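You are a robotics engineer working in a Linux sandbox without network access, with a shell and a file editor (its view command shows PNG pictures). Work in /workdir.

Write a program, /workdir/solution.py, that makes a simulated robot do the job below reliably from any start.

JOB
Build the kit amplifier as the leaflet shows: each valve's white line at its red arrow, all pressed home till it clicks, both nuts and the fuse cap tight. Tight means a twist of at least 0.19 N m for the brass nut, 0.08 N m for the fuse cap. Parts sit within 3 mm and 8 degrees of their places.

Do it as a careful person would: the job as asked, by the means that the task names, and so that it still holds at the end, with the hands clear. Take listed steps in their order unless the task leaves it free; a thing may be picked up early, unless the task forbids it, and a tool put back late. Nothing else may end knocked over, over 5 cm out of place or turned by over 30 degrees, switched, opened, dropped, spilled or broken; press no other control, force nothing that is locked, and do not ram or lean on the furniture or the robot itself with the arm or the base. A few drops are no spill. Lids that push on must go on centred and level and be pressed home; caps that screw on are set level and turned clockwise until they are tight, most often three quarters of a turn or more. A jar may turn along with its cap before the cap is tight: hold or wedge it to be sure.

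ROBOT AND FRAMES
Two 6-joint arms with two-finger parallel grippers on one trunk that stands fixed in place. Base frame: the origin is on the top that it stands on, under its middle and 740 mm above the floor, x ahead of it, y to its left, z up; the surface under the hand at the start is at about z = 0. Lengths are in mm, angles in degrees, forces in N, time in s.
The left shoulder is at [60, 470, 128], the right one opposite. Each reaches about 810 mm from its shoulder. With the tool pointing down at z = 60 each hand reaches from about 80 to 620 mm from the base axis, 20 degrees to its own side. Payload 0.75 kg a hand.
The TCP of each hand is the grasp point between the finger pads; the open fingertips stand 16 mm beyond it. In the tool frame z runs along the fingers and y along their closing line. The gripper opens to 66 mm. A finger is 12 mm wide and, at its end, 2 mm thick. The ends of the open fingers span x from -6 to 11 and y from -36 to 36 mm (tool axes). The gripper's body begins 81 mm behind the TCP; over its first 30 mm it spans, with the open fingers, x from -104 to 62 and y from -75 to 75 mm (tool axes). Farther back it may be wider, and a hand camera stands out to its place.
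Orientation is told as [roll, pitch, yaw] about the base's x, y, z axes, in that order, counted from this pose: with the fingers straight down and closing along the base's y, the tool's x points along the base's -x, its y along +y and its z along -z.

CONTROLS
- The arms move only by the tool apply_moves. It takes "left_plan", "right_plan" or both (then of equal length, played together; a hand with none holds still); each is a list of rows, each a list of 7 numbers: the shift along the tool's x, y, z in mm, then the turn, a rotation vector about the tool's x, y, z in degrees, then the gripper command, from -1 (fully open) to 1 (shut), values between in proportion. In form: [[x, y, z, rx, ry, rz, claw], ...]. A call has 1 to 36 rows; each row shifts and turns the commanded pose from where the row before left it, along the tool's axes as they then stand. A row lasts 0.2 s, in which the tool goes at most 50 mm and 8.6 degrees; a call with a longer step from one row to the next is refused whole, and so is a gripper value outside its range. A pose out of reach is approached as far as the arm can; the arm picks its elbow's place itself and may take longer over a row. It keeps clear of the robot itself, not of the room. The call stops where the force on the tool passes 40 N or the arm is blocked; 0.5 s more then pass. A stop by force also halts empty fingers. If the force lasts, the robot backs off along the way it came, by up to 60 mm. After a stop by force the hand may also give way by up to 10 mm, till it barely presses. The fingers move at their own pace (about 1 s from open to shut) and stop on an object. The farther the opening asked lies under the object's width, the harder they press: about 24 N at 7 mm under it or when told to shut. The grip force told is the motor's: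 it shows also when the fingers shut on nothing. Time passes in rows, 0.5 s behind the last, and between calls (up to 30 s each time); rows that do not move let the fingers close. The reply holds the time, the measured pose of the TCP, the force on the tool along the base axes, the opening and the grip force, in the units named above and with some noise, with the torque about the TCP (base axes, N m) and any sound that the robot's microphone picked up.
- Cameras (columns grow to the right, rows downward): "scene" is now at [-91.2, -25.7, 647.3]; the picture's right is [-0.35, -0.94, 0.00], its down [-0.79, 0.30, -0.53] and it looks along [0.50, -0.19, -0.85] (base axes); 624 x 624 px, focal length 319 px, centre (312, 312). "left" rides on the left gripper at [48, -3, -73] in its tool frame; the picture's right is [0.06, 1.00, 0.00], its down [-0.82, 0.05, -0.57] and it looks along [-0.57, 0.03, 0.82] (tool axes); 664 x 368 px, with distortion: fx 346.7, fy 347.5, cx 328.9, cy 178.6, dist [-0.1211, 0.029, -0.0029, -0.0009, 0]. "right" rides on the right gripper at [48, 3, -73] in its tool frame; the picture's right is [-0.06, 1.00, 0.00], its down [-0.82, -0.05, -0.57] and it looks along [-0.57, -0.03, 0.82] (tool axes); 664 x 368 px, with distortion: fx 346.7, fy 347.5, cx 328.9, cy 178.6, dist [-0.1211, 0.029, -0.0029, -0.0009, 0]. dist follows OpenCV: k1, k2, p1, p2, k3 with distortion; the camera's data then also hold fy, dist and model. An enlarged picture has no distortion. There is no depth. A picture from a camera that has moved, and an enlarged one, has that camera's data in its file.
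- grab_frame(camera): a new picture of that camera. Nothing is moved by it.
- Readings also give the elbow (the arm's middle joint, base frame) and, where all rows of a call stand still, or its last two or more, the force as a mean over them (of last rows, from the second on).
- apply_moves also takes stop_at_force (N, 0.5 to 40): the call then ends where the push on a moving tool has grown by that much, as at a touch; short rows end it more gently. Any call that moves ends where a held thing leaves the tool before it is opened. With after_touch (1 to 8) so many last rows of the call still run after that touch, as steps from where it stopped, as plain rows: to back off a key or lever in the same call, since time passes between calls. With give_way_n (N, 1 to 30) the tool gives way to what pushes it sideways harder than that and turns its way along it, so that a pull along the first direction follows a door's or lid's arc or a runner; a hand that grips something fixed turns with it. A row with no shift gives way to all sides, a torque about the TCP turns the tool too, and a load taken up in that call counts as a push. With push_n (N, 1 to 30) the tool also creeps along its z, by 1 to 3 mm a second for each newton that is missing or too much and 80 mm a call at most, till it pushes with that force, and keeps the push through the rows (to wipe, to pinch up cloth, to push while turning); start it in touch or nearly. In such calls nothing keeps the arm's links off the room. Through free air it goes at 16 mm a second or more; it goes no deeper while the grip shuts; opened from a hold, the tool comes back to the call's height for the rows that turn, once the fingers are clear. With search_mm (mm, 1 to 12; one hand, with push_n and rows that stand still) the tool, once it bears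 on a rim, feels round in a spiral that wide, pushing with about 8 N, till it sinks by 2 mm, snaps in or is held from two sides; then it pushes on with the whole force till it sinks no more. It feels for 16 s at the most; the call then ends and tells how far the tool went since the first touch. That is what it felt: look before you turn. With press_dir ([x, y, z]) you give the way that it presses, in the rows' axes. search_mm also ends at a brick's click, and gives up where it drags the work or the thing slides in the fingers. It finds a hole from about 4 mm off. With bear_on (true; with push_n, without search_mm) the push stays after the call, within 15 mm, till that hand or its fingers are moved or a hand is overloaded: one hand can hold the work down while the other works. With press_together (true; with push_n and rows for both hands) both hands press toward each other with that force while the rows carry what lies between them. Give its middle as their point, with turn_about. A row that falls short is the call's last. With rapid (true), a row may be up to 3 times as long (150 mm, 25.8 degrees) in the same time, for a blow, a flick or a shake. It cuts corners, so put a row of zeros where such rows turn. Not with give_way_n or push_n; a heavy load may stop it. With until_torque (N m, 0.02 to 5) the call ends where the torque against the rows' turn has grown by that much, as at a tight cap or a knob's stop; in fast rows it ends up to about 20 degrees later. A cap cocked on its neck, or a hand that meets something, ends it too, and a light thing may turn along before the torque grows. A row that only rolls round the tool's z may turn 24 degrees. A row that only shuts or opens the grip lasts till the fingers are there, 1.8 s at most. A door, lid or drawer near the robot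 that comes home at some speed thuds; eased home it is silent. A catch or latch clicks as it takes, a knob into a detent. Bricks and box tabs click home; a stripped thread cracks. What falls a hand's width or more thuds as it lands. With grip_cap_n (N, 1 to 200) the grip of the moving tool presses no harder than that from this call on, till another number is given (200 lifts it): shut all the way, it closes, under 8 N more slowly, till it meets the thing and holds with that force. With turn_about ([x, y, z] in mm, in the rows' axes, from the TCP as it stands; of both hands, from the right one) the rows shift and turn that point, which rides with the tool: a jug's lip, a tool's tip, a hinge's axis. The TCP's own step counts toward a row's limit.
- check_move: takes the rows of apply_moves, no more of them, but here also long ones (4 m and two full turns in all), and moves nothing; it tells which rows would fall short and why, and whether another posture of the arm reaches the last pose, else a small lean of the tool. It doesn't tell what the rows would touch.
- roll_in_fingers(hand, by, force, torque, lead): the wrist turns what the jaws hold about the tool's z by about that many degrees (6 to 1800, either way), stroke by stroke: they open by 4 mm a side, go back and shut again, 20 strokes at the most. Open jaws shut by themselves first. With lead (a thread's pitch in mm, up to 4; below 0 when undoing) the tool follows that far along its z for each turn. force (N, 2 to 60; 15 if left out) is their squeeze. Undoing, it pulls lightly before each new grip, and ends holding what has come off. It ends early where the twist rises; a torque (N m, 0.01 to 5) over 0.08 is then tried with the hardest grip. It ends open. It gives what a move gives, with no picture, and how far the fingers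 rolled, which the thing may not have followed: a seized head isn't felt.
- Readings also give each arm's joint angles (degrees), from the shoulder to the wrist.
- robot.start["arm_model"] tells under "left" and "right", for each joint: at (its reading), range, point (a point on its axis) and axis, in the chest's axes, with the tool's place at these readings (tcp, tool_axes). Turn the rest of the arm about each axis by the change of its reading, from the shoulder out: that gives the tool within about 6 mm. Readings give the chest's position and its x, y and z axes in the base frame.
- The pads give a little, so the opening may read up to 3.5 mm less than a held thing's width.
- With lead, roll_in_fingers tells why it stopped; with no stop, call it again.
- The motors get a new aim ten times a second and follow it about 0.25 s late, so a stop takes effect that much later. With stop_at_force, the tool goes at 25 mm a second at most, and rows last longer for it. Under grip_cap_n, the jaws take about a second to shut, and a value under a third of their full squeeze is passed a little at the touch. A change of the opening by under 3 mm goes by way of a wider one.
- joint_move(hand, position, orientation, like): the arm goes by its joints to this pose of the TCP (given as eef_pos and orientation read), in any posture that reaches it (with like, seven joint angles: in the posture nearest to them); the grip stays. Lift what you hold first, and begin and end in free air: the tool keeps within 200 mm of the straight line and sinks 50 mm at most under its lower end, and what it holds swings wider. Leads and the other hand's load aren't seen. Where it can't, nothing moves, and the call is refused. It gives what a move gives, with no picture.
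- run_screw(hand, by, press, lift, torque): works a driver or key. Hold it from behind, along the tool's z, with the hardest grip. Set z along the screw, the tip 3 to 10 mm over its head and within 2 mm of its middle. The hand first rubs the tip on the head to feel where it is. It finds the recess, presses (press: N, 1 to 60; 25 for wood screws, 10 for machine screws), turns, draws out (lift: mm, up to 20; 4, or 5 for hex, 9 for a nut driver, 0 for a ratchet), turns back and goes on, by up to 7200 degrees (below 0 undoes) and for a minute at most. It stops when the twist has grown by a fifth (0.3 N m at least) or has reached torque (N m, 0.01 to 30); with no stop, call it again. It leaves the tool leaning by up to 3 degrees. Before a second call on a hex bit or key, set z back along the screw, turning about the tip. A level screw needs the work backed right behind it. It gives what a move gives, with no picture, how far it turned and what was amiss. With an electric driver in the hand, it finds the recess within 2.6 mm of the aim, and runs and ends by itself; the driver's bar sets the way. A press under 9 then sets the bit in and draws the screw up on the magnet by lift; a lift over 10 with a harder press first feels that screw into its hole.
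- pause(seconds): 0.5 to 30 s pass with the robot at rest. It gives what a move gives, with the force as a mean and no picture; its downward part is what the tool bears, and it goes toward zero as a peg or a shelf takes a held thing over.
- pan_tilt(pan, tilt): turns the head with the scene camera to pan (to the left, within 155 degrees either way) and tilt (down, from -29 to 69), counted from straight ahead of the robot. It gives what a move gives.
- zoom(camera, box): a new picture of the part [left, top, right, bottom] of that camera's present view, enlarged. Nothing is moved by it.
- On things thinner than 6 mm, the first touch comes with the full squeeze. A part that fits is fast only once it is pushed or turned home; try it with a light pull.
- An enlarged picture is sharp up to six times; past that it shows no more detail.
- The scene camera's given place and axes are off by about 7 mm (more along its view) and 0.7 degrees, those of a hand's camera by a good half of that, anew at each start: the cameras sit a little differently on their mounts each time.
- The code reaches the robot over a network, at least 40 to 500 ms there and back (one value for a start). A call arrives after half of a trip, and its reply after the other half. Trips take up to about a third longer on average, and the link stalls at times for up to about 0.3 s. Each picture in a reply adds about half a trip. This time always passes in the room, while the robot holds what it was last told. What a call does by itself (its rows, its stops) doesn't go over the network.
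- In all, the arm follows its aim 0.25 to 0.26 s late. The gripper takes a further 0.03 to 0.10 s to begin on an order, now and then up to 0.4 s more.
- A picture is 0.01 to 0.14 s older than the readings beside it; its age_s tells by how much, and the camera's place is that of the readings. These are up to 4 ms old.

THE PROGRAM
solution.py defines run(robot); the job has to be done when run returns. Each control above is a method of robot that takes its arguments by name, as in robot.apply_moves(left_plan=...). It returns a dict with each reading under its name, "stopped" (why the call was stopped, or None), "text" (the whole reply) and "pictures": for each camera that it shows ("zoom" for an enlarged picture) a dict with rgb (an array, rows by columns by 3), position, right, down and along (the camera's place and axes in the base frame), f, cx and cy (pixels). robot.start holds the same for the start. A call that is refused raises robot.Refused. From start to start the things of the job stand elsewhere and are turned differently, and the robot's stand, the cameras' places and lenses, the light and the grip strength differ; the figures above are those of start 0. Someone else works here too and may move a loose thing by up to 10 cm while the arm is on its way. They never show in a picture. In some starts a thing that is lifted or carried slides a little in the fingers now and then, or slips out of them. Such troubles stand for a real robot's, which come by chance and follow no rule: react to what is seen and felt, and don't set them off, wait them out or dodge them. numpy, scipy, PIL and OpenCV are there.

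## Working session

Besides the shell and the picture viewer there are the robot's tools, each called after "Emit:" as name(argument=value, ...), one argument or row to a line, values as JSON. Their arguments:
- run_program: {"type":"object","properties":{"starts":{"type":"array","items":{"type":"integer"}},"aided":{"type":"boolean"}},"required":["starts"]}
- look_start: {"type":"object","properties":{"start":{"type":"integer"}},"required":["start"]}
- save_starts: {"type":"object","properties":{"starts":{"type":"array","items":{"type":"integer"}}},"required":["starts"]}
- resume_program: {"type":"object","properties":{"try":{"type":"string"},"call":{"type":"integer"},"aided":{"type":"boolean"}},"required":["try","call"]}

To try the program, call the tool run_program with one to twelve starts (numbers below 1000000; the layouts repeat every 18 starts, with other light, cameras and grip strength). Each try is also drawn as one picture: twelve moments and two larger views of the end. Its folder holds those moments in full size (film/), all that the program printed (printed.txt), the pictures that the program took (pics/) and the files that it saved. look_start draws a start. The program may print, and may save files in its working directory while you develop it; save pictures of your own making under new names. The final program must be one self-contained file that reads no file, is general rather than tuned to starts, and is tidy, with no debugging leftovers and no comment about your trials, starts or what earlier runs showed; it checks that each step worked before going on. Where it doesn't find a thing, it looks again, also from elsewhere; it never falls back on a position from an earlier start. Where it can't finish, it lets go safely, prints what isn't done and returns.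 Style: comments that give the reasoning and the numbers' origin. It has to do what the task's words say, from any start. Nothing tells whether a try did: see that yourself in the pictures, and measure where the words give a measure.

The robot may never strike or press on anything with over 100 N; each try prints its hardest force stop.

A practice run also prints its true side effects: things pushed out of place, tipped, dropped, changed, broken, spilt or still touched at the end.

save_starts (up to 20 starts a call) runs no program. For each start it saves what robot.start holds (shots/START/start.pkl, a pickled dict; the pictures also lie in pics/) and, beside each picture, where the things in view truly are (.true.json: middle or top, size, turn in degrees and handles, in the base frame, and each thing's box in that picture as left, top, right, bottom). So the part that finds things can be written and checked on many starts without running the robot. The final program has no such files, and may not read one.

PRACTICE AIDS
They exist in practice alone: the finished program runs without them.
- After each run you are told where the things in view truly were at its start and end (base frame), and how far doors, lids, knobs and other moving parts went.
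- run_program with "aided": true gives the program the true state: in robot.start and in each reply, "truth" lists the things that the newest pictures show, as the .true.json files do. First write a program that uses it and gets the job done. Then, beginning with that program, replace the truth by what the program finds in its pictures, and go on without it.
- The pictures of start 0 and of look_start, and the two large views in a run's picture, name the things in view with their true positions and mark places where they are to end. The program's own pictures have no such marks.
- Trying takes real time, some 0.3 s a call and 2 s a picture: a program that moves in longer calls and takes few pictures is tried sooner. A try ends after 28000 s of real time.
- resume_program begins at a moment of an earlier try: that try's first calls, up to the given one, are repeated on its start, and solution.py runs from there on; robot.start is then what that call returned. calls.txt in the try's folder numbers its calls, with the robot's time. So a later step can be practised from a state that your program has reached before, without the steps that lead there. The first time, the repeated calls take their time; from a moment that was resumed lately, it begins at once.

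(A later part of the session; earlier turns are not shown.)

```bash
cd /workdir; cat src/75_handling.py
```

```text
# ---------------------------------------------------------------------------------------------
# Taking, showing, plugging in and screwing down
# ---------------------------------------------------------------------------------------------

# The samples of an enlarged picture share the shape's own errors, so a spread has to be ten
# times tighter to keep its weight against them.
ENLARGED = 0.1
LATCHED = CAPACITOR, RECTIFIER, SMALL_VALVE, SHIELD, POWER_VALVE, JEWEL, KNOB
# Where a hole is tried for, along the tool's x and y. It takes a part from about 1.4 mm off, and
# a part's foot is least well known along x, the way it can swing between the pads.
ASIDES = (0, 0), (1.6, 0), (-1.6, 0), (0, 1.5), (0, -1.5), (3.6, 0), (-3.6, 0)
# The degrees that a part turns till it bears, its thread's pitch, and what counts as tight in N m.
THREADS = {NUT: (2160, 1.0, 0.19), FUSE_CAP: (720, 1.5, 0.08)}


class Handler:
    """What one arm does with parts."""

    def __init__(self, bench, arm):
        self.bench, self.arm = bench, arm

    @property
    def held(self):
        return self.arm.pose @ self.arm.hold

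    def tool_for(self, pose):
        return pose @ inverse(self.arm.hold)

    def close_look(self, part, pose, spread, reach, camera=None):
        """An enlarged picture of a part that should be within reach mm of a pose, and its fit."""
        view = self.bench.look(camera or self.arm.name, put(pose, part.kind.points), reach + 4)
        return view, recognised(view, part.kind, pose, spread, self.bench.solids(part), reach)

    @staticmethod
    def follow_pointer(view, seen):
        """Turns a knob's pose to its pointer; returns whether that showed."""
        degrees = pointer_turn(view, seen.pose) if seen.kind is KNOB else None
        if degrees is not None:
            seen.pose = seen.pose @ turn(2, degrees)
        return degrees is not None

    # Taking

    def locate(self, part):
        """Looks at a loose part from close by; returns whether it lies much as was thought."""
        bench, kind = self.bench, part.kind
        spread = (6, 6, 0.5, 0.2, 0.2, 0.1) if part.upright else (4, 4, 4, 4, 4, 0.1)
        view, seen = self.close_look(part, part.pose, ENLARGED * np.array(spread), 12)
        if not part.upright:
            seen.pose = rested(kind, seen.pose, view.eye, bench.supports())
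        if not part.upright and seen.score < 0.52:
            # From afar a fallen part may have been taken for lying otherwise.
            zone = np.repeat(part.centre[:2], 2) + (-50, 50, -50, 50)
            others = find_parts([bench.glance(self.arm)], {kind: 1}, zone, bench.supports(),
                                bench.racks, bench.parts(part), bench.level(part.centre))
            seen = max([seen, *others], key=lambda other: other.score)
        if seen.score < (0.5 if kind in (FUSE_CAP, KNOB, NUT, JEWEL) and part.upright else 0.36):
            bench.loose.remove(part)
            zone = np.repeat(part.centre[:2], 2) + (-120, 120, -120, 120)
            if not bench.adopt([bench.glance(self.arm)], {kind: 1}, zone):
                bench.lookalikes.append(part)
            raise Trouble(f"the {kind.name} is not where it was seen")
        part.marked |= self.follow_pointer(view, seen)
        change = untwist(inverse(part.pose) @ seen.pose)
        part.pose = seen.pose
        return length(change[:3]) < 7 and length(change[3:]) < 10

    def pick(self, part, grasp, opening):
        """Takes a part up. Returns False, hands empty, if its grasp has to be chosen anew."""
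        bench, arm, kind = self.bench, self.arm, part.kind
        bench.take_turn(arm)
        arm.set_opening(opening)
        bench.travel(arm, backed(part.pose @ grasp, standoff(kind, grasp)))
        if not self.locate(part):
            return False
        tool = part.pose @ grasp
        if not arm.permits(tool, lift_off(arm, tool)):
            arm.barred.append(tool)
            return False
        arm.line(backed(tool, standoff(kind, grasp) - 7), 8)
        arm.settle(backed(tool, standoff(kind, grasp) - 7), 1.3)
        arm.line(tool, 6)
        arm.settle(tool, 1.0)
        if kind is FUSE and not part.upright:
            # The fingertips have to reach under its middle, 3 mm over the table: they touch that.
            arm.nudge_down(2)
        arm.jaws(0)
        # The pads centre the part between them; along and across them it stays where it was.
        miss = untwist(inverse(tool) @ arm.pose)
        arm.load, arm.hold = part, shift(-miss[0], 0, -miss[2]) @ inverse(grasp)
        self.feel_hold()
        pops = list(arm.pops)
        arm.line(lift_off(arm, arm.pose), 6)
        # A part that is taken out of a socket pops, as it should.
        arm.pops = pops
        self.feel_hold()
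        part.strained = not part.upright
        if part.strained:
            self.check_hold()
        return True

    def holds(self):
        """The pads give by up to 3.5 mm; a part that is caught askew reads wider."""
        arm = self.arm
        return -5 < arm.width - girth(arm.load.kind, inverse(arm.hold)) < 6 and arm.width > 2

    def feel_hold(self):
        if not self.holds():
            raise Trouble(f"the fingers do not hold the {self.arm.load.kind.name}")

    def hold_spread(self, loose):
        """The covariance of a held part's pose. Between the soft pads it can slide along x and z
        and tip about x and y."""
        about = inverse(self.arm.hold) @ shift(z=8)
        _, slopes = derivative(lambda x: untwist(about @ twist(x) @ inverse(about)), np.zeros(6))
        spread = ENLARGED * (np.array([2, 0.8, 1.5, 3, 4, 0.3]) + np.repeat([loose, 0], 3))
        return slopes @ np.diag(spread ** 2) @ slopes.T

    def check_hold(self):
        """Sees how the part lies in the fingers. It may have slid; if it was held level or pressed
        on, it may also have swung far about the pads. Things behind it can look alike, so the
        farther off a fit lies, the better it has to be. The fuse hardly shows while it hangs."""
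        self.feel_hold()
        arm, part, spread = self.arm, self.arm.load, self.hold_spread(0)
        if part.kind is FUSE and not part.strained:
            return
        view, shifted = self.close_look(part, self.held, spread, 7)
        solids, pads = self.bench.solids(part), arm.pose @ shift(z=10)
        unmoved = sighting([view], part.kind, self.held, spread, solids)
        seen, _ = max([(unmoved, 0), (shifted, 0.03 * length(shifted.centre - unmoved.centre)),
                       *regripped(view, part.kind, self.held, pads, spread, solids)],
                      key=lambda fit: fit[0].score - fit[1])
        if seen.score < 0.44 and part.strained:
            view = self.bench.look(arm.name)
            swung = max((recognised(view, part.kind, pads @ turn(1, swing) @ inverse(pads) @ self.held,
                                    spread, solids, 5) for swing in range(-78, 79, 12)),
                        key=lambda part: part.score)
            seen = swung if swung.score > max(seen.score + 0.08, 0.45) else seen
        if seen.score > 0.35:
            part.marked |= self.follow_pointer(view, seen)
            arm.hold = inverse(arm.pose) @ seen.pose

    def find_line(self):
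        """Turns a valve before the scene camera till two views agree on its white line.

        A gleam on the base looks like the line, but doesn't turn with the valve. One that is held
        at a steep slant can't be turned round, and is looked at after its next grasp.
        """
        bench, arm, part = self.bench, self.arm, self.arm.load
        if angle(arm.hold[:3, 2], -EZ) > 50:
            return
        poses = shift(260, np.sign(arm.shoulder[1]) * 230, 190) @ SPINS
        facings = np.array([heading(put(inverse(pose), bench.overview.eye)) for pose in poses])
        costs = bench.strain(arm, self.tool_for(poses))
        costs += abs(joints(arm.shoulder, self.tool_for(poses))[:, 5] - arm.q[5]) / 100
        contrasts, guess, part.marked = np.zeros((0, 360)), 270 if part.marked else None, False
        trusted = False
        while np.isfinite(costs).any() and angle(arm.hold[:3, 2], -EZ) < 65:
            if guess is None:
                unseen = np.isnan(contrasts).all(0)
                wanted = -(unseen & (abs(wrap(DEGREES - facings[:, None])) < 45)).sum(1) / 10
            else:
                wanted = (wrap(facings - guess) / 15) ** 2
            k = np.nanargmin(costs + wanted)
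            costs[abs(wrap(facings - facings[k])) < 25] = np.inf
            bench.travel(arm, self.tool_for(poses[k]))
            if not trusted:
                self.check_hold()
            self.feel_hold()
            view, seen = self.close_look(part, self.held, self.hold_spread(2), 8, "scene")
            trusted = seen.score > 0.33 and length((seen.pose - self.held)[:3, 3]) < 5
            if seen.score > 0.25:
                contrasts = np.vstack([contrasts, line_contrast(view, part.kind, seen.pose)])
                guess, confirmed = agreed_line(contrasts)
                if confirmed:
                    arm.hold, part.marked = arm.hold @ turn(2, guess + 90), True
                    return

    # Putting down

    def lower(self, pose, height, step):
        self.arm.line(self.tool_for(lifted(pose, height)), step, touching=True)

    def dip(self, pose, below, within=0.5):
        """Lets the held part's foot down through a pose, from 4 mm above; returns its height."""
        return self.arm.dip(self.tool_for(pose), self.arm.hold[:3, 3], 4, below, within)

    def let_go(self, opening):
        """Opens before anything else moves: the latches give way to a light pull."""
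        arm = self.arm
        distance = standoff(arm.load.kind, inverse(arm.hold))
        arm.jaws(opening)
        arm.load = None
        arm.line(backed(arm.pose, distance), 9)

    def set_down(self, pose):
        bench, arm, part = self.bench, self.arm, self.arm.load
        bench.travel(arm, self.tool_for(lifted(pose, 15)))
        self.check_hold()
        opening = Planner(bench, part.kind).table(arm, pose, inverse(arm.hold)[None, None], 15, part)[1]
        # The arm is soft: aiming 3 mm too low rests the part with a few newtons.
        self.dip(pose, 3, 2)
        self.feel_hold()
        part.pose = shift(*(self.held - pose)[:2, 3]) @ pose
        part.laid_out |= not part.upright
        self.let_go(max(opening[0, 0], arm.width + 8))

    # Mounting

    def sight_chassis(self):
        """The chassis as this hand sees it from where it is. The fingers and the parts hide much
        of it, so a poorer fit will do as long as it agrees with what is known."""
        bench, arm = self.bench, self.arm
        view = bench.look(arm.name)
        hiding = [arm.load.kind.solid(self.held)] if arm.load else []
        for wide in (False, True):
            fit = bench.fit_chassis(view, wide, learn=False, hiding=hiding)
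            off = length(untwist(inverse(bench.chassis) @ fit.pose)[:3])
            if fit.sound and off < 12 or fit.support > 0.28 and fit.hits > 14 and off < 3:
                return fit.pose
            if fit.count < 50:
                return bench.chassis
        raise Trouble("the chassis is not where it was seen")

    def wring(self, seat):
        """Works a tight plug down with small turns to and fro, which take over its friction."""
        goal = lifted(seat, (self.held - seat)[2, 3] - self.arm.give * 1.5)
        self.arm.follow([self.arm.reach(self.tool_for(goal @ turn(2, degrees)))
                         for degrees in (6, 12, 6, 0, -6, -12, -6, 0)], touching=True)

    def insert(self, seat, place, may_search):
        """Lowers the held part over each rim and presses it home; returns whether it got there.

        A part that catches on a rim is tried all round the aim, with a light touch each time. The
        robot's own search comes last, as it can make a tall part swing in the fingers.
        """
        def height():
            return (self.held - seat)[2, 3]

        def heard(sound):
            return sound in arm.sounds[first:]

        def feel_in():
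            reply = arm.press(8, 2, search_mm=5)
            return "two sides" in (reply["stopped"] or "") and length((self.held - seat)[:2, 3]) < 4

        def past(rim):
            return height() < rim - 2.5 or heard("snap")

        def coax(aim, level):
            """Pushes on lightly, for as long as the part follows, till its foot is below a level."""
            for _ in range(6):
                before = height()
                if before < level or heard("snap") or not arm.synced:
                    return
                if kind is CAPACITOR:
                    self.wring(aim)
                else:
                    arm.nudge_down(min(before - level, 2.5) + 2)
                if before - height() < 0.7:
                    return

        arm, kind, first = self.arm, place.kind, len(self.arm.sounds)
        arm.load.strained = True
        for rim in place.rims:
            for aside in ASIDES if arm.synced else ():
                aim = shift(*aside[0] * arm.pose[:2, 0] + aside[1] * arm.pose[:2, 1]) @ seat
                self.dip(lifted(aim, rim), min(4.5, arm.give))
                coax(aim, rim - 2.5)
                if past(rim) or not arm.synced:
                    seat = aim
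                    break
                if height() > rim + 2:
                    # It bears on the rim sooner than it should, so it hangs lower in the fingers.
                    arm.hold = inverse(arm.pose) @ lifted(self.held, rim - height())
                arm.undip(3)
            else:
                if arm.synced and may_search:
                    self.dip(lifted(seat, rim), min(3, arm.give))
            if not past(rim) and not (may_search and (feel_in() or past(rim))):
                return False
        if kind is CAPACITOR:
            coax(seat, -3)
        if kind is SHIELD and arm.synced and not heard("snap"):
            self.lower(seat, 1.5, 2)
        if kind is SHIELD and heard("pop") and height() < 6:
            # It has rocked its valve loose, which has to click again before the shield does.
            return True
        if arm.synced and not heard("snap"):
            self.lower(seat, -2.5, 2 if rim < 20 else 4)
        for _ in range(4):
            before = height()
            if heard("snap"):
                break
            arm.press(11 if kind in LATCHED else 6)
            if before - height() < 2:
                break
        if kind not in LATCHED:
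            # A part that has slid in the fingers is home at another height: then its hole tells.
            return -2.5 < height() < 2.5 or feel_in() and height() < 8
        if not heard("snap"):
            feel_in()
        if not heard("snap"):
            arm.press(16)
        arm.load.clicked = heard("snap")
        return arm.load.clicked

    def mount(self, place):
        """Puts the held part in its place. Returns False, still holding it, if it has swung in the
        fingers, so that its way has to be chosen anew."""
        bench, arm, part, kind = self.bench, self.arm, self.arm.load, place.kind
        grasps = (SPINS @ inverse(arm.hold))[None]
        costs, openings = Planner(bench, kind).at_place(arm, place, grasps, part)
        k = 0 if kind in KEYED else costs.argmin()
        clear, planned = place.rims[0] + 10, arm.hold
        bench.travel(arm, self.tool_for(lifted(bench.chassis @ place.seat @ SPINS[k], clear)))
        for attempt in range(3):
            self.check_hold()
            if angle(arm.hold[:3, 2], planned[:3, 2]) > 14:
                return False
            seat = self.sight_chassis() @ place.seat @ SPINS[k]
            if self.insert(seat, place, attempt > 0):
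                break
            self.lower(seat, clear, 5)
            arm.sync()
            if not self.holds():
                # It may have stayed behind because it was on its thread after all.
                break
        else:
            raise Trouble(f"the {kind.name} does not go home")
        self.let_go(max(openings[0, k], girth(kind, inverse(arm.hold)) + 5))
        self.confirm(part, place)
        return True

    def confirm(self, part, place):
        """Counts a part that was let go as mounted if it is seen to stand at its place."""
        bench = self.bench
        part.pose = bench.chassis @ place.seat
        bench.fit_chassis(bench.look(self.arm.name), hiding=[part.solid])
        spread = ENLARGED * np.array([1.5, 1.5, 1.5, 4, 4, 0.1])
        _, seen = self.close_look(part, bench.chassis @ place.seat, spread, 4)
        if (part.kind in (CAPACITOR, *BASES) and seen.score > 0.45 and not part.reseated
                and length((seen.centre - put(bench.chassis @ place.seat, part.kind.middle))[:2]) > 1.9):
            # A latch also takes a tall part that leans, with its middle near the 3 mm allowed.
            part.pose, part.reseated = seen.pose, True
            raise Trouble(f"the {part.kind.name} stands askew")
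        bench.loose.remove(part)
        if seen.score < 0.3 and not part.clicked:
            bench.lost[part.kind] = part.centre
            raise Trouble(f"the {part.kind.name} is not at its place")
        part.place, part.seat = place, place.seat
        bench.mounted.append(part)

    def press_home(self, part, grasp):
        """Presses on a mounted part with the fingertips: on a shield's rim, else on its middle.
        Returns how far above its seat it then is."""
        bench, arm, pops = self.bench, self.arm, list(self.arm.pops)
        bench.take_turn(arm)
        bench.travel(arm, lifted(bench.chassis @ part.seat @ grasp, 18))
        tool = self.sight_chassis() @ part.seat @ grasp
        arm.set_opening(24.5 if part.kind is SHIELD else 0)
        # The least drag at the top can lever a part out of its latch: hence the shoulder alone.
        # If it pops all the same, the next push takes it in again.
        for depth in (6, 6, 8, 8, 11):
            first = len(arm.sounds)
            arm.sync()
            height = arm.dip(tool, 16 * EZ, 13, depth)
            arm.undip(16)
            sounds = [sound for sound in arm.sounds[first:] if sound in ("snap", "pop")]
            part.clicked = sounds[-1] == "snap" if sounds else part.clicked
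            if part.clicked:
                arm.pops = pops
                break
        return height

    def tighten(self, part, grasp, span, opening):
        """Screws a part down, stroke by stroke. Returns False if it isn't there to be gripped.

        The torque reads to 0.02 N m, so the aim is three times that above what counts as tight.
        """
        def tool(degrees, distance=0.0):
            return backed(pose @ turn(2, -degrees) @ grasp, distance)

        bench, arm, pose = self.bench, self.arm, self.bench.chassis @ part.seat
        (needed, pitch, tight), clear = THREADS[part.kind], standoff(part.kind, grasp)
        first, best, limit = 0.0, 0.0, max(part.turned, needed) + 360
        bench.take_turn(arm)
        arm.set_opening(opening)
        bench.travel(arm, tool(0, clear))
        # The wrist's own friction shows in its torque: that is felt in free air first.
        friction = np.mean([*map(arm.wind, arm.leading([arm.reach(tool(d, clear)) for d in range(3, 18, 3)]))])
        while True:
            # The chassis may have slid under the last stroke, and the hand may face away from it.
            seen = self.close_look(part, pose, ENLARGED * np.array([2, 2, 0.5, 0.2, 0.2, 0.1]), 5)[1]
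            if seen.score > 0.4:
                pose = shift(*(seen.pose - pose)[:2, 3]) @ pose
            arm.line(tool(first), 8)
            arm.settle(tool(first), 0.7)
            arm.jaws(0)
            if abs(arm.width - girth(part.kind, grasp)) > 5:
                return False
            gone, most = self.stroke(part, grasp, span - first, friction + tight + 0.06)
            part.turned, best = part.turned + gone, max(best, most - friction)
            part.seat = lifted(part.place.seat, -pitch * min(part.turned, needed) / 360)
            pose = lifted(pose, (bench.chassis @ part.seat - pose)[2, 3])
            arm.jaws(opening)
            arm.line(backed(arm.pose, clear), 9)
            if best > tight + 0.06 or part.turned > limit:
                break
            # The nut has eight flats: the next grip meets it just as this one did.
            last, first = first + gone, (first + gone) % 45 * (span > 80)
            arm.follow([arm.reach(tool(d, clear)) for d in np.linspace(last, first, int(gone / 22.5) + 3)])
        bench.calibration.loosen_chassis()
        if best < tight + 0.02:
            raise Trouble(f"the {part.kind.name} does not get tight")
        return True

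    def stroke(self, part, grasp, span, torque):
        """Turns a gripped part clockwise, pressing lightly, till the wrist bears a torque; returns
        the degrees gone and the most that it bore.

        On a part that is tight the pads slip and roll off it, dragging the chassis along. So the
        torque is read after each step, and the steps are short where it may be about to rise.
        """
        arm, near = self.arm, THREADS[part.kind][0] - 200 - part.turned
        about = lifted(arm.pose @ inverse(grasp), -1.5)
        degrees = [d for d in np.arange(7.5, span + 1, 7.5) if d % 45 == 0 or d > min(near, span - 7.5)]
        commands, most = arm.leading([arm.reach(about @ turn(2, -d) @ grasp) for d in degrees]), 0.0
        for gone, command in zip(degrees, commands):
            most = max(most, arm.wind(command))
            if most > torque or length((arm.pose @ inverse(grasp) - about)[:2, 3]) > 3.5:
                break
        return gone, most
```

```bash
cd /workdir; cat src/70_plan.py
```

```text
# ---------------------------------------------------------------------------------------------
# Choosing hands, grasps and ways. Costs are rough measures of risk: 1 is worth avoiding.
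# ---------------------------------------------------------------------------------------------

# Where the pads meet a part: the height on its axis, and how far beyond the TCP that lies. The
# second grip is for where the first has no room. The rectifier rolls on its bulge, so it is
# taken by its straight top.
GRIPS = {TRANSFORMER: [(28, 6), (26, 11)], NUT: [(9, 11), (10, 12.5)],
         CAPACITOR: [(41, 5), (38, 11)], RECTIFIER: [(88, 11), (63, 11)],
         SMALL_VALVE: [(38, 6), (36, 11)], SHIELD: [(38, 6), (36, 11)],
         POWER_VALVE: [(57, 5), (57, 11)], FUSE: [(24, 12), (19, 20.7)],
         FUSE_CAP: [(22, 10), (24, 12)], JEWEL: [(7.5, 12), (8, 13.5)], KNOB: [(11, 10), (12, 12)]}
KEYED = (*BASES, KNOB)
# Setting a part down on the way and taking it up again; laying it out in the open before that.
DETOUR, LAYING_OUT = 3.0, 17.0


def girth(kind, grasp):
    """The part's width between the pads, whose ends lie about 10 mm beyond the TCP."""
    height = grasp[..., 2, 3] + 10 * grasp[..., 2, 2]
    return 2 * np.interp(height[..., None] + (-5, 0, 5), *kind.profile.T[::-1]).max(-1)


def shallow(kind, tilt):
    """How far beyond the TCP a lying part's axis is if the fingertips' lower corner, 7 mm from
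    their middle, keeps 1.2 mm over the table; 13.5 mm at least."""
    tilt = np.radians(abs(tilt))
    return max(16.5 + (1.2 + 7 * np.cos(tilt) - kind.radius) / np.sin(tilt), 13.5)


def standoff(kind, grasp):
    """How far back along the tool the fingertips are well clear of a part (35 mm at least)."""
    depths = (grasp[..., :3, 2] @ kind.points.T).min(-1) - (grasp[..., :3, 2] * grasp[..., :3, 3]).sum(-1)
    return np.maximum(26.5 - depths, 35)


def backed(tools, distances):
    tools = np.array(tools)
    tools[..., :3, 3] -= np.asarray(distances)[..., None] * tools[..., :3, 2]
    return tools


def lift_off(arm, tool):
    """Where a hand goes with a part just gripped: up, and outward if it is beside the arm's base."""
    outward = (tool[:3, 3] - arm.shoulder) * (1, 1, 0)
    return shift(*12 * unit(outward) * (length(outward) < 165)) @ lifted(tool, 25)


def cheapest(costs):
    return np.unravel_index(costs.argmin(), costs.shape)


class Place:
    """Where a part belongs: its pose on the chassis, and the heights above that pose at which
    its foot meets a rim on the way down."""

    def __init__(self, kind, at, foot, rims):
        self.kind, self.seat, self.rims = kind, shift(*at, foot), [rim - foot for rim in rims]


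class Planner:
    """Weighs the ways to bring parts of one kind to their places.

    A table holds a cost for each grasp: a row for each grip and tilt, a column for each azimuth
    about the part's axis. A grasp is the tool's pose in the part's frame.
    """

    def __init__(self, bench, kind):
        self.bench, self.kind, self.tables, self.free_spots = bench, kind, {}, None
        rows = [(*grip, tilt, 0, (0.4 + 1.6 * (kind is RECTIFIER)) * k) for k, grip in enumerate(GRIPS[kind])
                for tilt in (0, 12, -12, 25, -25, 45, -45, 60, -60)]
        self.usual = len(rows)
        # A fallen part, or one close by an arm's base, may leave room only for the very
        # fingertips, at one of its ends or with the edge of the pads.
        rows += [(share * kind.height, shallow(kind, tilt), tilt, 0, 1 + 4 * abs(share - 0.55))
                 for share in (0.25, 0.42, 0.6, 0.85) for tilt in (45, -45, 60, -60, 75, -75, 90, -90)]
        rows += [(height, 12, tilt, aside, 2.5) for height in (GRIPS[kind][1][0], 0.45 * kind.height)
                 for tilt in (12, -12, 25, -25) for aside in (-3.5, 3.5)]
        self.all_grasps = SPINS @ np.array([shift(z=height) @ turn(1, tilt) @ TOOL_DOWN @ shift(aside, 0, -depth)
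                                            for height, depth, tilt, aside, _ in rows])[:, None]
        self.grasps, self.awkward = self.all_grasps[:self.usual], np.array(rows)[:, 4:]
        # Held level, a part swings about pads that are far from its middle.
        self.overhang = abs(np.array(rows)[:, :1] - kind.height / 2) / 20

    def table(self, arm, pose, grasps, rise, but=None, fine=False):
        """The cost of each grasp of a part at a pose, and the opening to come and go with.

        The part must be able to rise by so much. Fine work wants a steady, upright hand.
        """
        key = arm.name, pose.tobytes(), grasps.tobytes()
        if key not in self.tables:
            tools, strain = pose @ grasps, self.bench.strain
            leaning = np.degrees(np.arccos(np.clip(-tools[..., 2, 2], -1, 1)))
            costs = (strain(arm, tools) * (1 if fine else 0.5) + (leaning / (15 if fine else 40)) ** 2
                     + 0.3 * strain(arm, lifted(tools, rise))
                     + 0.1 * strain(arm, backed(tools, standoff(self.kind, grasps))))
            costs[leaning > 75] = np.inf
            openings, girths = np.zeros(costs.shape), girth(self.kind, grasps).round()
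            for width in np.unique(girths[np.isfinite(costs)]):
                these = np.isfinite(costs) & (girths == width)
                extra, openings[these] = self.room(tools[these], width, but, not fine)
                costs[these] += extra
            costs += self.bench.whim * self.bench.chance.random(costs.shape)
            self.spare_base(arm, tools, standoff(self.kind, grasps), costs)
            self.tables[key] = costs, openings
        return self.tables[key]

    @staticmethod
    def spare_base(arm, tools, standoffs, costs):
        """Adds to the costs what the robot's guard round the arm's base forbids.

        To within 5 mm, it keeps five points of the wide open hand so far from four points in
        the base. Grasps that come near that are put to check_move, till the four best are known.
        """
        base = [arm.shoulder * (1, 1, 0) + (x, y, 54) for x in (-18, 29) for y in (-19, 19)]
        hand = np.array([(4, -33, 12, 1), (4, 33, 12, 1), (1, -42, -44, 1), (1, 42, -44, 1), (-76, 0, -117, 1)])
        placed = (hand @ np.swapaxes(tools, -1, -2))[..., :3]
        gaps = (length(placed[..., None, :] - base).min(-1) - (88, 88, 109, 109, 92)).min(-1)
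        costs += np.where(gaps < -9, np.inf, (np.maximum(15 - gaps, 0) / 8) ** 2)
        for barred in arm.barred:
            costs += 8 * ((length(tools[..., :3, 3] - barred[:3, 3]) < 15)
                          & (length(tools[..., :3, 0] - barred[:3, 0]) < 0.45))
        known = 0
        for k in np.argsort(costs, None)[:np.isfinite(costs).sum() * (gaps.min() < 13)]:
            k = np.unravel_index(k, costs.shape)
            before = backed(tools[k], standoffs[k])
            if gaps[k] > 13 or known < 4 and arm.permits(lifted(before, 60), lifted(before, 30), before,
                                                         tools[k], lift_off(arm, tools[k])):
                known += 1
            else:
                costs[k] = np.inf

    def room(self, tools, width, but, on_table):
        """What the things round a hand cost, and how wide its fingers can open."""
        solids = self.bench.obstacles(but)
        gaps = clearances(solids, tools, BODY_POINTS)
        costs, openings = np.full(len(tools), np.inf), np.zeros(len(tools))
        for margin, needed, cost in ((9, 4, 0), (5, 3, 1), (3, 1.5, 3), (2, -1, 10)):
            left = np.flatnonzero(np.isinf(costs) & (gaps > 3))
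            if len(left):
                opening = min(width + 2 * margin, OPENING)
                # Below the fingertips 1 mm is enough: hence the lift.
                fits = left[clearances(solids, lifted(tools[left], needed - 1),
                                       finger_points(opening)) > needed]
                costs[fits], openings[fits] = cost, opening
        if on_table:
            tips = np.array([(x, side * (width / 2 + out), 13, 1)
                             for x in (-5, 5) for side in (-1, 1) for out in (6, 13)])
            tips = (tips @ tools.transpose(0, 2, 1))[..., :3]
            costs += 8 * (self.bench.cluttered(tips) * (tips[..., 2] < 18)).mean(1)
        return costs + (np.maximum(15 - gaps, 0) / 8) ** 2, openings

    def at_place(self, arm, place, grasps, but):
        """The table for mounting a part."""
        pose = self.bench.chassis @ place.seat
        costs, openings = self.table(arm, pose, grasps, place.rims[0] + 10, but, fine=True)
        # The hand's camera looks along the tool's -x, and should have the chassis before it.
        inward = unit(self.bench.chassis[:2, 3] - pose[:2, 3])
        return costs + 0.3 * (1 + (pose @ grasps)[..., :2, 0] @ inward), openings

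    def stroke(self, arm, part):
        """For screwing a part down: (cost, first grasp, degrees free to turn clockwise, opening)."""
        costs, openings = self.table(arm, part.pose, self.grasps, 10, part, fine=True)
        free = (costs < costs.min(1)[:, None] + 3.5) & (self.bench.strain(arm, part.pose @ self.grasps) < 8)
        steps = np.cumprod([np.roll(free, k, 1) for k in range(29)], 0).sum(0) - 1
        costs = costs.min(1)[:, None] + self.awkward[:self.usual] + 25 / np.maximum(steps, 0.1)
        row, column = cheapest(costs)
        passed = (column - np.arange(max(steps[row, column], 0) + 1)) % len(AZIMUTHS)
        return costs[row, column], self.grasps[row, column], 10 * steps[row, column], openings[row, passed].min()

    def prod(self, arm, part):
        """For pressing on a part's top with the fingertips: (cost, tool pose in its frame)."""
        grasps = SPINS @ np.array([shift(z=self.kind.height) @ turn(1, tilt) @ TOOL_DOWN @ shift(z=-16)
                                   for tilt in (0, 12, -12, 25, -25)])[:, None]
        tools = part.pose @ grasps
        costs = (self.table(arm, part.pose, grasps, 18, part, fine=True)[0]
                 + length(tools - arm.pose)[..., :3].sum(-1) / 300 + 0.2 * (1 - tools[..., :3, 0] @ arm.pose[:3, 0]))
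        return costs.min(), grasps[cheapest(costs)]

    def spots(self, radius):
        """Bare places of a radius on the table, and what each costs."""
        bench = self.bench
        spots = table_spots(bench.mosaic, (0, 560, -560, 480), 30)
        gaps = np.min([solid.gap(spots + 5 * EZ) for solid in bench.obstacles()], 0) - radius
        keep = (gaps > 14) & bench.in_sight(bench.mosaic, spots + 25 * EZ)
        keep &= np.all([length((spots - arm.shoulder)[:, :2]) > 210 for arm in bench.arms], 0)
        spots, gaps = spots[keep], gaps[keep]
        around = spots[:, None] + np.vstack([arc(0, 0, 3, r, 12)[:, :3]
                                             for r in (5, radius, radius + 12)])
        return spots, (20 * bench.cluttered(around).mean(1) + (np.maximum(40 - gaps, 0) / 20) ** 2
                       + bench.whim * bench.chance.random(len(spots)))

    def likely_spots(self, radius, target, *uses):
        """The few spots most worth weighing in full, judged by reach alone; a use is an arm and
        its grasps."""
        if self.free_spots is None or self.free_spots[0] != radius:
            self.free_spots = radius, *self.spots(radius)
        _, spots, own = self.free_spots
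        places = np.array([shift(*spot) for spot in spots]).reshape(-1, 1, 1, 4, 4)
        costs, chosen = own + length(spots - target) / 500, []
        for arm, grasps in uses:
            tools = places @ grasps[:, ::3]
            costs = costs + (0.6 * self.bench.strain(arm, lifted(tools, 20))
                             + 3 * (1 + tools[..., 2, 2])).min((1, 2))
        for k in np.argsort(costs)[:np.isfinite(costs).sum()]:
            if len(chosen) < 3 and all(length(spots[k] - spots[j]) > 50 for j in chosen):
                chosen.append(k)
        return [(shift(*spots[k]), own[k]) for k in chosen]

    def laid_out(self, arm):
        """Yields (cost, pose) for laying the held part flat where a better grasp is free."""
        kind, grasp = self.kind, inverse(arm.hold)
        flat = turn(1, 90) @ shift(*-kind.middle) @ min(SPINS, key=lambda spin: (spin @ grasp)[0, 3])
        flat = SPINS[::3] @ lifted(flat, kind.radius)
        for spot, cost in self.likely_spots(kind.height / 2 + 8, arm.pose[:3, 3], (arm, self.grasps[:5])):
            for pose in spot @ flat:
                down = self.table(arm, pose, grasp[None, None], 15, arm.load)[0].min()
                # Only a grasp that leans well toward the part's top can stand it up.
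                yield cost + down + self.table(arm, pose, self.grasps[14:], 25, arm.load)[0].min(), pose

    def ways(self, part, place, arm, direct):
        """Yields (cost, grasp, opening to take it with, pose to set it down in or None) for an arm.

        If the arm already holds the part, its grasp is given. A part that is round, or whose
        line is yet unknown, can be mounted at any azimuth; else only at the one it was taken at.
        """
        def mounting(costs):
            if self.kind not in KEYED:
                return np.broadcast_to(costs.min(1)[:, None], costs.shape)
            if part.marked:
                return costs
            luck = np.minimum(costs, costs.min() + DETOUR + 1).mean(1)
            return np.broadcast_to(luck[:, None], costs.shape)

        if arm.load is part:
            grasps = (SPINS @ inverse(arm.hold))[None]
            taking, openings = np.where(AZIMUTHS == 0, 0, np.inf)[None], np.zeros((1, 36))
        else:
            at_ease = part.upright and length((part.centre - arm.shoulder)[:2]) > 150
            grasps = self.grasps if at_ease else self.all_grasps
            taking, openings = self.table(arm, part.pose, grasps, 25, part)
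            taking = taking + (self.awkward + self.overhang * (not part.upright))[:len(grasps)]
        if np.isinf(taking).all():
            return
        usable = taking.min(1) < taking.min() + 12
        grasps, taking, openings = grasps[usable], taking[usable], openings[usable]
        # The fuse is so thin that it is likely to topple if it is stood on the table.
        detour = DETOUR + 25 * (self.kind is FUSE)
        if direct:
            costs = taking + mounting(self.at_place(arm, place, grasps, arm.load)[0])
            best = cheapest(costs)
            yield costs[best], grasps[best], openings[best], None
            if costs[best] < taking.min() + detour + 1:
                return
        target = put(self.bench.chassis, place.seat[:3, 3])
        for taker in self.bench.arms:
            later = self.at_place(taker, place, self.grasps, arm.load)[0] + self.awkward[:self.usual]
            if np.isinf(later).all():
                continue
            # By the time it is taken up again its line is known.
            if not (self.kind in KEYED and part.marked):
                later = np.broadcast_to(later.min(1)[:, None], later.shape)
            for spot, cost in self.likely_spots(self.kind.radius, target, (arm, grasps), (taker, self.grasps[:5])):
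                down = self.table(arm, spot, grasps, 15, arm.load)[0]
                up = self.table(taker, spot, self.grasps, 25, arm.load)[0]
                for k, spin in enumerate(SPINS):
                    first = taking + np.roll(down, -k, 1)
                    second = min((np.roll(up, -k, 1) + later).min(), 40)
                    best = cheapest(first)
                    yield detour + cost + first[best] + second, grasps[best], openings[best], spot @ spin

    def best(self, part, place, arms, direct=True):
        """The cheapest way: (cost, arm, grasp, opening, pose to set the part down in or None)."""
        ways = [(way[0], arm, *way[1:]) for arm in arms for way in self.ways(part, place, arm, direct)]
        least = min([way[0] for way in ways], default=np.inf)
        for arm in arms if least > LAYING_OUT and not part.upright else ():
            if arm.load is part:
                ways += [(LAYING_OUT + cost, arm, None, None, pose) for cost, pose in self.laid_out(arm)]
            elif not part.laid_out:
                costs, openings = self.table(arm, part.pose, self.all_grasps, 25, part)
                best = cheapest(costs + self.awkward)
                ways.append((LAYING_OUT + costs[best], arm, self.all_grasps[best], openings[best], None))
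        return min(ways, key=lambda way: way[0], default=(np.inf,))

    def choose(self, parts, places):
        """The part and place to do next, with an eye to the pair that is left, and the way."""
        def vacant(place, part):
            at = put(self.bench.chassis, place.seat[:3, 3])
            return all(length((other.centre - at)[:2]) > 30 for other in parts if other is not part)

        ways = {(part, place): self.best(part, place, self.bench.arms) if vacant(place, part) else (np.inf,)
                for part in parts for place in places}

        def in_all(pair):
            rest = [way[0] for other, way in ways.items() if not set(other) & set(pair)]
            return ways[pair][0] + 0.9 * min(min(rest, default=0), 30)

        pair = min(ways, key=in_all)
        return *pair, ways[pair]
```

```bash
cd /workdir; cat src/60_bench.py
```

```text
# ---------------------------------------------------------------------------------------------
# The bench: what is known to be where, and how to find out
# ---------------------------------------------------------------------------------------------

# The table within reach of the arms: x from, x to, y from, y to.
TABLE = (-60, 640, -680, 500)
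AZIMUTHS = np.arange(0, 360, 10)
SPINS = np.array([turn(2, azimuth) for azimuth in AZIMUTHS])


def pointing_down(at, yaw=0.0, pitch=0.0):
    return shift(*at) @ turn(2, yaw) @ turn(1, pitch) @ TOOL_DOWN


def robot_solids():
    """The flange of the head's pole, and each arm's plate, base and the box behind it."""
    solids = [Solid(np.eye(4), 35, 52)]
    for y in (-470, 470):
        solids += [Solid(shift(60, y), 12, 99), Solid(shift(60, y), 100, 72),
                   Solid(shift(-70, y), 65, half=(65, 60))]
    return solids


class Bench:
    """The robot and its map of the table."""

    def __init__(self, robot):
        self.robot, self.calibration = robot, Calibration()
        self.arms = [Arm(robot, name, self.calibration) for name in ("left", "right")]
        self.loose, self.mounted, self.lookalikes = [], [], []
        self.racks, self.leaflets = [], []
        # For each kind of part that a hand has lost, where that happened.
        self.lost = {}
        # Till the wall on the right is seen, it is taken to stand close by the arm's base.
        self.wall = -600.0
        # After troubles, plans get chance costs of up to this much, so that they are not repeated.
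        self.whim, self.chance = 0.0, np.random.default_rng(0)
        self.overview = self.mosaic = self.clutter = None

    @property
    def chassis(self):
        return self.calibration.chassis()

    def supports(self):
        return ([shape.solid(pose) for shape, pose in self.racks]
                + [LEAFLET.solid(pose) for pose in self.leaflets]
                + [Solid(self.chassis, PLATE + 1, half=(162, 97))] + robot_solids())

    def level(self, point):
        """The height of what a part there lies on: the chassis or the table."""
        return PLATE * (abs(put(inverse(self.chassis), point)[:2]) < (150, 95)).all()

    def parts(self, but=None):
        for part in self.mounted:
            part.pose = self.chassis @ part.seat
        return [part for part in self.loose + self.mounted + self.lookalikes if part is not but]

    def solids(self, but=None):
        """All that hides things."""
        return self.supports() + [part.solid for part in self.parts(but)]

    def obstacles(self, but=None):
        """All that a hand must keep off. The robot itself gives its pole a wide berth."""
        fittings = ([(at, PLATE + height, radius) for at, radius, height, _, _ in SOCKETS]
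                    + [(at, 108, 3) for at in STUDS] + [(at, 63.5, 3) for at in SHAFTS]
                    + [(LAMP, 61, 4.6), (FUSE_HOLDER, 68, 7)])
        return (self.solids(but) + [Solid(self.chassis @ shift(*at), *size) for at, *size in fittings]
                + [Solid(np.eye(4), 700, 26), Solid(np.eye(4), 40, 60),
                   Solid(shift(300, self.wall - 50), 900, half=(700, 50))])

    # Looking

    def look(self, camera, points=None, margin=12):
        """A picture with the hands masked; enlarged about some points, if those are given."""
        if points is None:
            view = self.view(self.robot.grab_frame(camera=camera)["pictures"][camera], camera)
        else:
            whole = self.overview
            if camera != "scene":
                whole = View(self.robot.start["pictures"][camera], camera)
                whole.joints = self.calibration.arms[camera].q
            whole.pose = self.calibration.camera(whole)
            pixels, scale = whole.project(points), whole.scale(points.mean(0))
            half = np.maximum(np.ptp(pixels, axis=0) / 2 + margin * scale, 32 * scale)
            half = whole.size * np.clip((half / whole.size).max(), 1 / 12, 1 / 2)
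            middle = np.clip((pixels.min(0) + pixels.max(0)) / 2, half, whole.size - half)
            view = self.view(self.zoom(camera, *middle - half, *middle + half), camera)
        return view

    def glance(self, arm):
        """A hand's picture to seek parts in. The fingers' edges may lie 10 pixels off their mask."""
        view = self.look(arm.name)
        view.covered = cv2.dilate(view.covered, np.ones((25, 25)))
        return view

    def zoom(self, camera, *box):
        return self.robot.zoom(camera=camera, box=[*map(float, box)])["pictures"]["zoom"]

    def view(self, picture, camera):
        view = View(picture, camera)
        for arm in self.arms:
            if camera == arm.name:
                view.joints = arm.joints_at(view.stated @ inverse(arm.mount))
            if camera in ("scene", arm.name):
                for piece in hand_pieces(arm.width)[:None if camera == "scene" else 4]:
                    view.cover(put(arm.pose, corners(piece)))
        view.pose = self.calibration.camera(view)
        return view

    def fit_chassis(self, view, wide=False, learn=True, hiding=()):
        """Fits the chassis to a view; if that holds, the calibration learns from it."""
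        def outline(view, pose):
            rows = chassis_outline(put(inverse(pose), view.eye))
            return unhidden(np.column_stack([put(pose, rows[:, :3]), rows]), view.eye, hiding)[:, 3:]

        hiding = [*hiding, *(part.solid for part in self.parts() if part in self.mounted)]
        slopes, noise, expected = self.calibration.apparent(view)
        if not learn:
            expected = expected + np.diag([1.5, 1.5, 0.5, 0.1, 0.1, 0.3]) ** 2
        starts = [self.chassis]
        if wide:
            # Before calibration a hand's camera is off by up to 10 degrees and 30 mm. So poses are
            # drawn from what is expected, and each is swung about the camera to where it fits best.
            edges, drawn = EdgeMap(view, 2, 1.0), []
            rows = outline(view, self.chassis)[::2]
            for x in [np.zeros(6), *self.chance.multivariate_normal(np.zeros(6), 1.5 * expected, 150)]:
                pose = self.chassis @ twist(x)
                for reach in (110, 4):
                    score, offset = edges.best(moved(pose, rows), reach)
                    swing = np.r_[0, 0, 0, np.degrees(offset[::-1] / view.focal * (-1, 1)), 0]
                    pose = view.pose @ twist(swing) @ inverse(view.pose) @ pose
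                drawn.append((score, pose))
            starts += [pose for _, pose in sorted(drawn, key=lambda entry: -entry[0])[:7]]
        reaches = (8, 6, 5, 4, 3, 2, 2)[0 if wide else 1:]
        fit = max((Fit([view], outline, self.chassis, expected, reaches, start) for start in starts),
                  key=lambda fit: fit.hits)
        # True fits have 70 to 90 % of their samples on edges, false ones under 50 %.
        fit.sound = fit.support > 0.6 and fit.hits > 25
        if learn and fit.sound:
            self.calibration.learn(view, fit, slopes, noise)
        return fit

    def find_chassis(self):
        self.overview = self.look("scene")
        for rough in [self.chassis] * bool(self.racks) + chassis_candidates(self.overview):
            self.calibration.free_chassis(rough)
            plate = put(rough, rectangle(-150, 150, -95, 95, PLATE, 30)[:, :3])
            if self.fit_chassis(self.look("scene", plate, 25), wide=True).sound:
                return
        raise Trouble("the chassis is not to be seen")

    def calibrate(self):
        """Each hand looks at the chassis from five sides, high above all that stands about."""
        for arm in self.arms:
            higher = lifted(arm.pose, max(230 - arm.pose[2, 3], 0))
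            stops = [q for q in map(arm.solve, (higher, self.home(arm))) if q is not None]
            arm.sync()
            arm.follow(arm.sweep(*stops))
        self.robot.pan_tilt(pan=0, tilt=60)
        self.find_chassis()
        for arm in self.arms:
            middle, good = self.chassis[:3, 3], 0
            for aside, pitch, height, back in ((0, 0, 220, 90), (60, 0, 190, 70), (0, -25, 190, 110),
                                               (-60, 0, 190, 70), (0, 15, 200, 70)):
                yaw = heading(middle - arm.shoulder) + aside
                way = (middle - put(turn(2, yaw), back * EX) - arm.shoulder) * (1, 1, 0)
                at = arm.shoulder * (1, 1, 0) + unit(way) * min(length(way), 470) + height * EZ
                q = arm.solve(pointing_down(at, yaw, pitch))
                if q is not None:
                    arm.sync()
                    arm.follow(arm.sweep(q))
                    good += self.fit_chassis(self.look(arm.name), wide=good < 3).sound
            arm.follow(arm.sweep(arm.reach(self.home(arm))))
            if good < 3:
                raise Trouble(f"the {arm.name} hand's camera does not make out the chassis")

    def survey(self):
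        """Maps the table from eight enlarged pictures of the scene camera, joined into one."""
        for arm in self.arms:
            self.park(arm)
        self.find_chassis()
        side = int(0.48 * self.overview.focal[0])
        tiles = [[self.zoom("scene", x, y, x + side, y + side) for x in 312 + side * np.arange(-2, 2)]
                 for y in (322 - side, 322)]
        joined = np.vstack([np.hstack([tile["rgb"] for tile in row]) for row in tiles])
        self.mosaic = self.view({**tiles[0][0], "rgb": joined}, "scene")
        self.overview.pose = self.mosaic.pose
        if not self.racks:
            self.map_furniture()
        self.map_parts()

    def map_furniture(self):
        self.wall = min(self.wall, table_end(self.overview) + 4)
        for _ in range(2):
            pose = find_furniture([self.overview, self.mosaic], LEAFLET, range(-24, 25, 2),
                                  (380, 710, -500, 930), self.supports()[:-7])
            self.leaflets += [pose] * (pose is not None)
        for rack in RACKS:
            pose = find_furniture([self.mosaic], rack, range(-6, 7, 2), TABLE, self.supports()[:-7])
            self.racks += [(rack, pose)] * (pose is not None)

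    def map_parts(self):
        """Forgets the parts that are no longer where they were, and finds all that are missing."""
        def gone(part):
            hiding = in_the_way(self.solids(part), view, part.kind, part.pose)
            shown = unhidden(put(part.pose, part.kind.points), view.eye, hiding)
            return (view.shows(view.project(shown)).sum() > 0.5 * len(part.kind.points)
                    and recognised(view, part.kind, part.pose, STANDING, hiding, 2).score < 0.35)

        view = self.mosaic
        for parts in (self.lookalikes, self.loose):
            for part in [*filter(gone, parts)]:
                parts.remove(part)
                if parts is self.loose:
                    self.lost[part.kind] = part.centre
        self.adopt([view], self.missing(), TABLE)
        plate = Solid(self.chassis, PLATE, half=(150, 95))
        self.adopt([view], {kind: 1 for kind in self.missing() if kind in self.lost},
                   np.c_[plate.low, plate.high][:2].ravel(), PLATE)
        # Edges that no known thing explains may be those of something low, like another kit's parts.
        plain = view.without(self.solids())
        plain.covered = cv2.dilate(plain.covered, np.ones((9, 9)))
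        edges = np.clip((view.slopes - 3) / 6, 0, 1) * (plain.covered == 0)
        self.clutter = cv2.GaussianBlur(edges.astype(np.float32), (0, 0), 3 * view.scale(300 * EX))

    def missing(self):
        have = [part.kind for part in self.loose + self.mounted]
        return {kind: kind.count - have.count(kind) for kind in KINDS if have.count(kind) < kind.count}

    def adopt(self, views, wanted, zone, level=0.0):
        found = find_parts(views, wanted, zone, self.supports(), self.racks, self.parts(), level)
        self.loose += found
        self.wall = min([self.wall] + [part.centre[1] - 75 for part in found])
        return found

    def cluttered(self, points):
        """How much unexplained detail the scene camera saw at some points, from 0 to 1."""
        return self.mosaic.sample(self.mosaic.project(points), self.clutter)[..., 0]

    def in_sight(self, view, points):
        """Which points a view shows."""
        shown = view.shows(view.project(points))
        for solid in self.solids():
            shown &= ~solid.hides(points, view.eye)
        return shown

    def search(self, kind):
        """Looks for a part with the hands' cameras: first where the scene camera can't see, and
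        near where it was lost. Failing that, what was turned down before gets another look."""
        x, y = np.meshgrid(np.arange(*TABLE[:2], 20), np.arange(*TABLE[2:], 20))
        spots = np.stack([x.ravel(), y.ravel(), 0.0 * x.ravel() + 14], 1)
        if kind in self.lost:
            spots[Solid(self.chassis, PLATE, half=(150, 95)).gap(spots) < 0, 2] += PLATE
        far = np.min([length(spots - arm.shoulder) for arm in self.arms], 0)
        free = np.min([solid.gap(spots) for solid in self.supports()], 0) > 12
        costs = (3 * length(spots - self.lost[kind]) if kind in self.lost else far)
        order = np.argsort(costs + 600 * self.in_sight(self.mosaic, spots))
        spots = spots[order][(free & (far < 660))[order]]
        while len(spots):
            level = spots[:, 2] == spots[0, 2]
            near = level & (length(spots - spots[0]) < 70)
            middle = spots[near].mean(0)
            view = self.look_from_above(middle)
            if view is not None:
                zone = np.repeat(middle[:2], 2) + (-130, 130, -130, 130)
                if self.adopt([view], {kind: 1}, zone, middle[2] - 14):
                    return
                near = level & (length(spots - middle) < 110) & self.in_sight(view, spots)
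            near[0] = True
            spots = spots[~near]
        doubted = [part for part in self.lookalikes if part.kind is kind]
        if not doubted:
            raise Trouble(f"no {kind.name} is to be found")
        self.lookalikes.remove(doubted[0])
        self.loose.append(doubted[0])

    def look_from_above(self, point):
        """A hand's picture of a point from 230 mm away; None if no hand has a clear view."""
        arm = min(self.arms, key=lambda arm: length(arm.shoulder - point))
        # The camera looks between the fingers at this point of the tool frame.
        aim = put(arm.mount, 230 * unit(np.array([0, -0.2, 1])))
        tilts = np.array([turn(1, tilt) for tilt in (0, 20, -20, 40)])
        tools = (shift(*point) @ SPINS[::3, None, None] @ tilts[:, None] @ SPINS[::3] @ TOOL_DOWN
                 @ shift(*-aim)).reshape(-1, 4, 4)
        eyes = (tools @ arm.mount)[:, :3, 3]
        costs = self.strain(arm, tools) + 8 * (1 - unit(eyes - point)[:, 2])
        hand = np.vstack([BODY_POINTS, finger_points(OPENING)])
        for k in np.argsort(costs)[:min(np.isfinite(costs).sum(), 100)]:
            if (len(unhidden(point[None], eyes[k], self.supports()))
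                    and clearances(self.obstacles(), tools[k:k + 1], hand) > 15):
                self.take_turn(arm)
                arm.set_opening(OPENING)
                with contextlib.suppress(Trouble):
                    self.travel(arm, tools[k])
                    return self.glance(arm)
        return None

    # Moving about

    def strain(self, arm, tools):
        """What a posture costs: nothing with all joints well within their ranges, infinity beyond.

        The elbow has the widest margin, since the joints jitter when the arm is nearly straight.
        """
        q = joints(arm.shoulder, tools) - self.calibration.offsets(arm.name, np.zeros(6))
        low, high = q - JOINT_LOW, JOINT_HIGH - q
        cramped = np.maximum(1 - np.minimum(low / (20, 20, 45, 30, 20, 20), high / 15), 0)
        cost = cramped ** 2 @ (4, 4, 7, 4, 4, 2) + (q[..., 3] / 60) ** 2
        possible = (np.minimum(low, high) > 3).all(-1) & (arm.elbow_y(q) > self.wall + 6)
        return np.where(possible, cost, np.inf)

    @staticmethod
    def home(arm):
        """Where a hand waits: out of the other's way and of the scene camera's view of the table."""
        return pointing_down((300, arm.shoulder[1], 280))

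    def park(self, arm):
        if length(arm.pose[:3, 3] - self.home(arm)[:3, 3]) > 60:
            self.travel(arm, self.home(arm))

    def take_turn(self, arm):
        for other in self.arms:
            if other is not arm:
                self.park(other)

    def travel(self, arm, goal):
        """Takes a hand, and what it holds, through free air to a pose."""
        width = arm.width if arm.load else max(arm.width, (1 - arm.claw) * OPENING / 2)
        points = [BODY_POINTS, finger_points(width)]
        if arm.load:
            points.append(put(arm.hold, arm.load.kind.points))
        arm.sync()
        stops = route(arm, goal, self.obstacles(arm.load), np.vstack(points), self.wall)
        arm.follow(arm.sweep(*stops))
```

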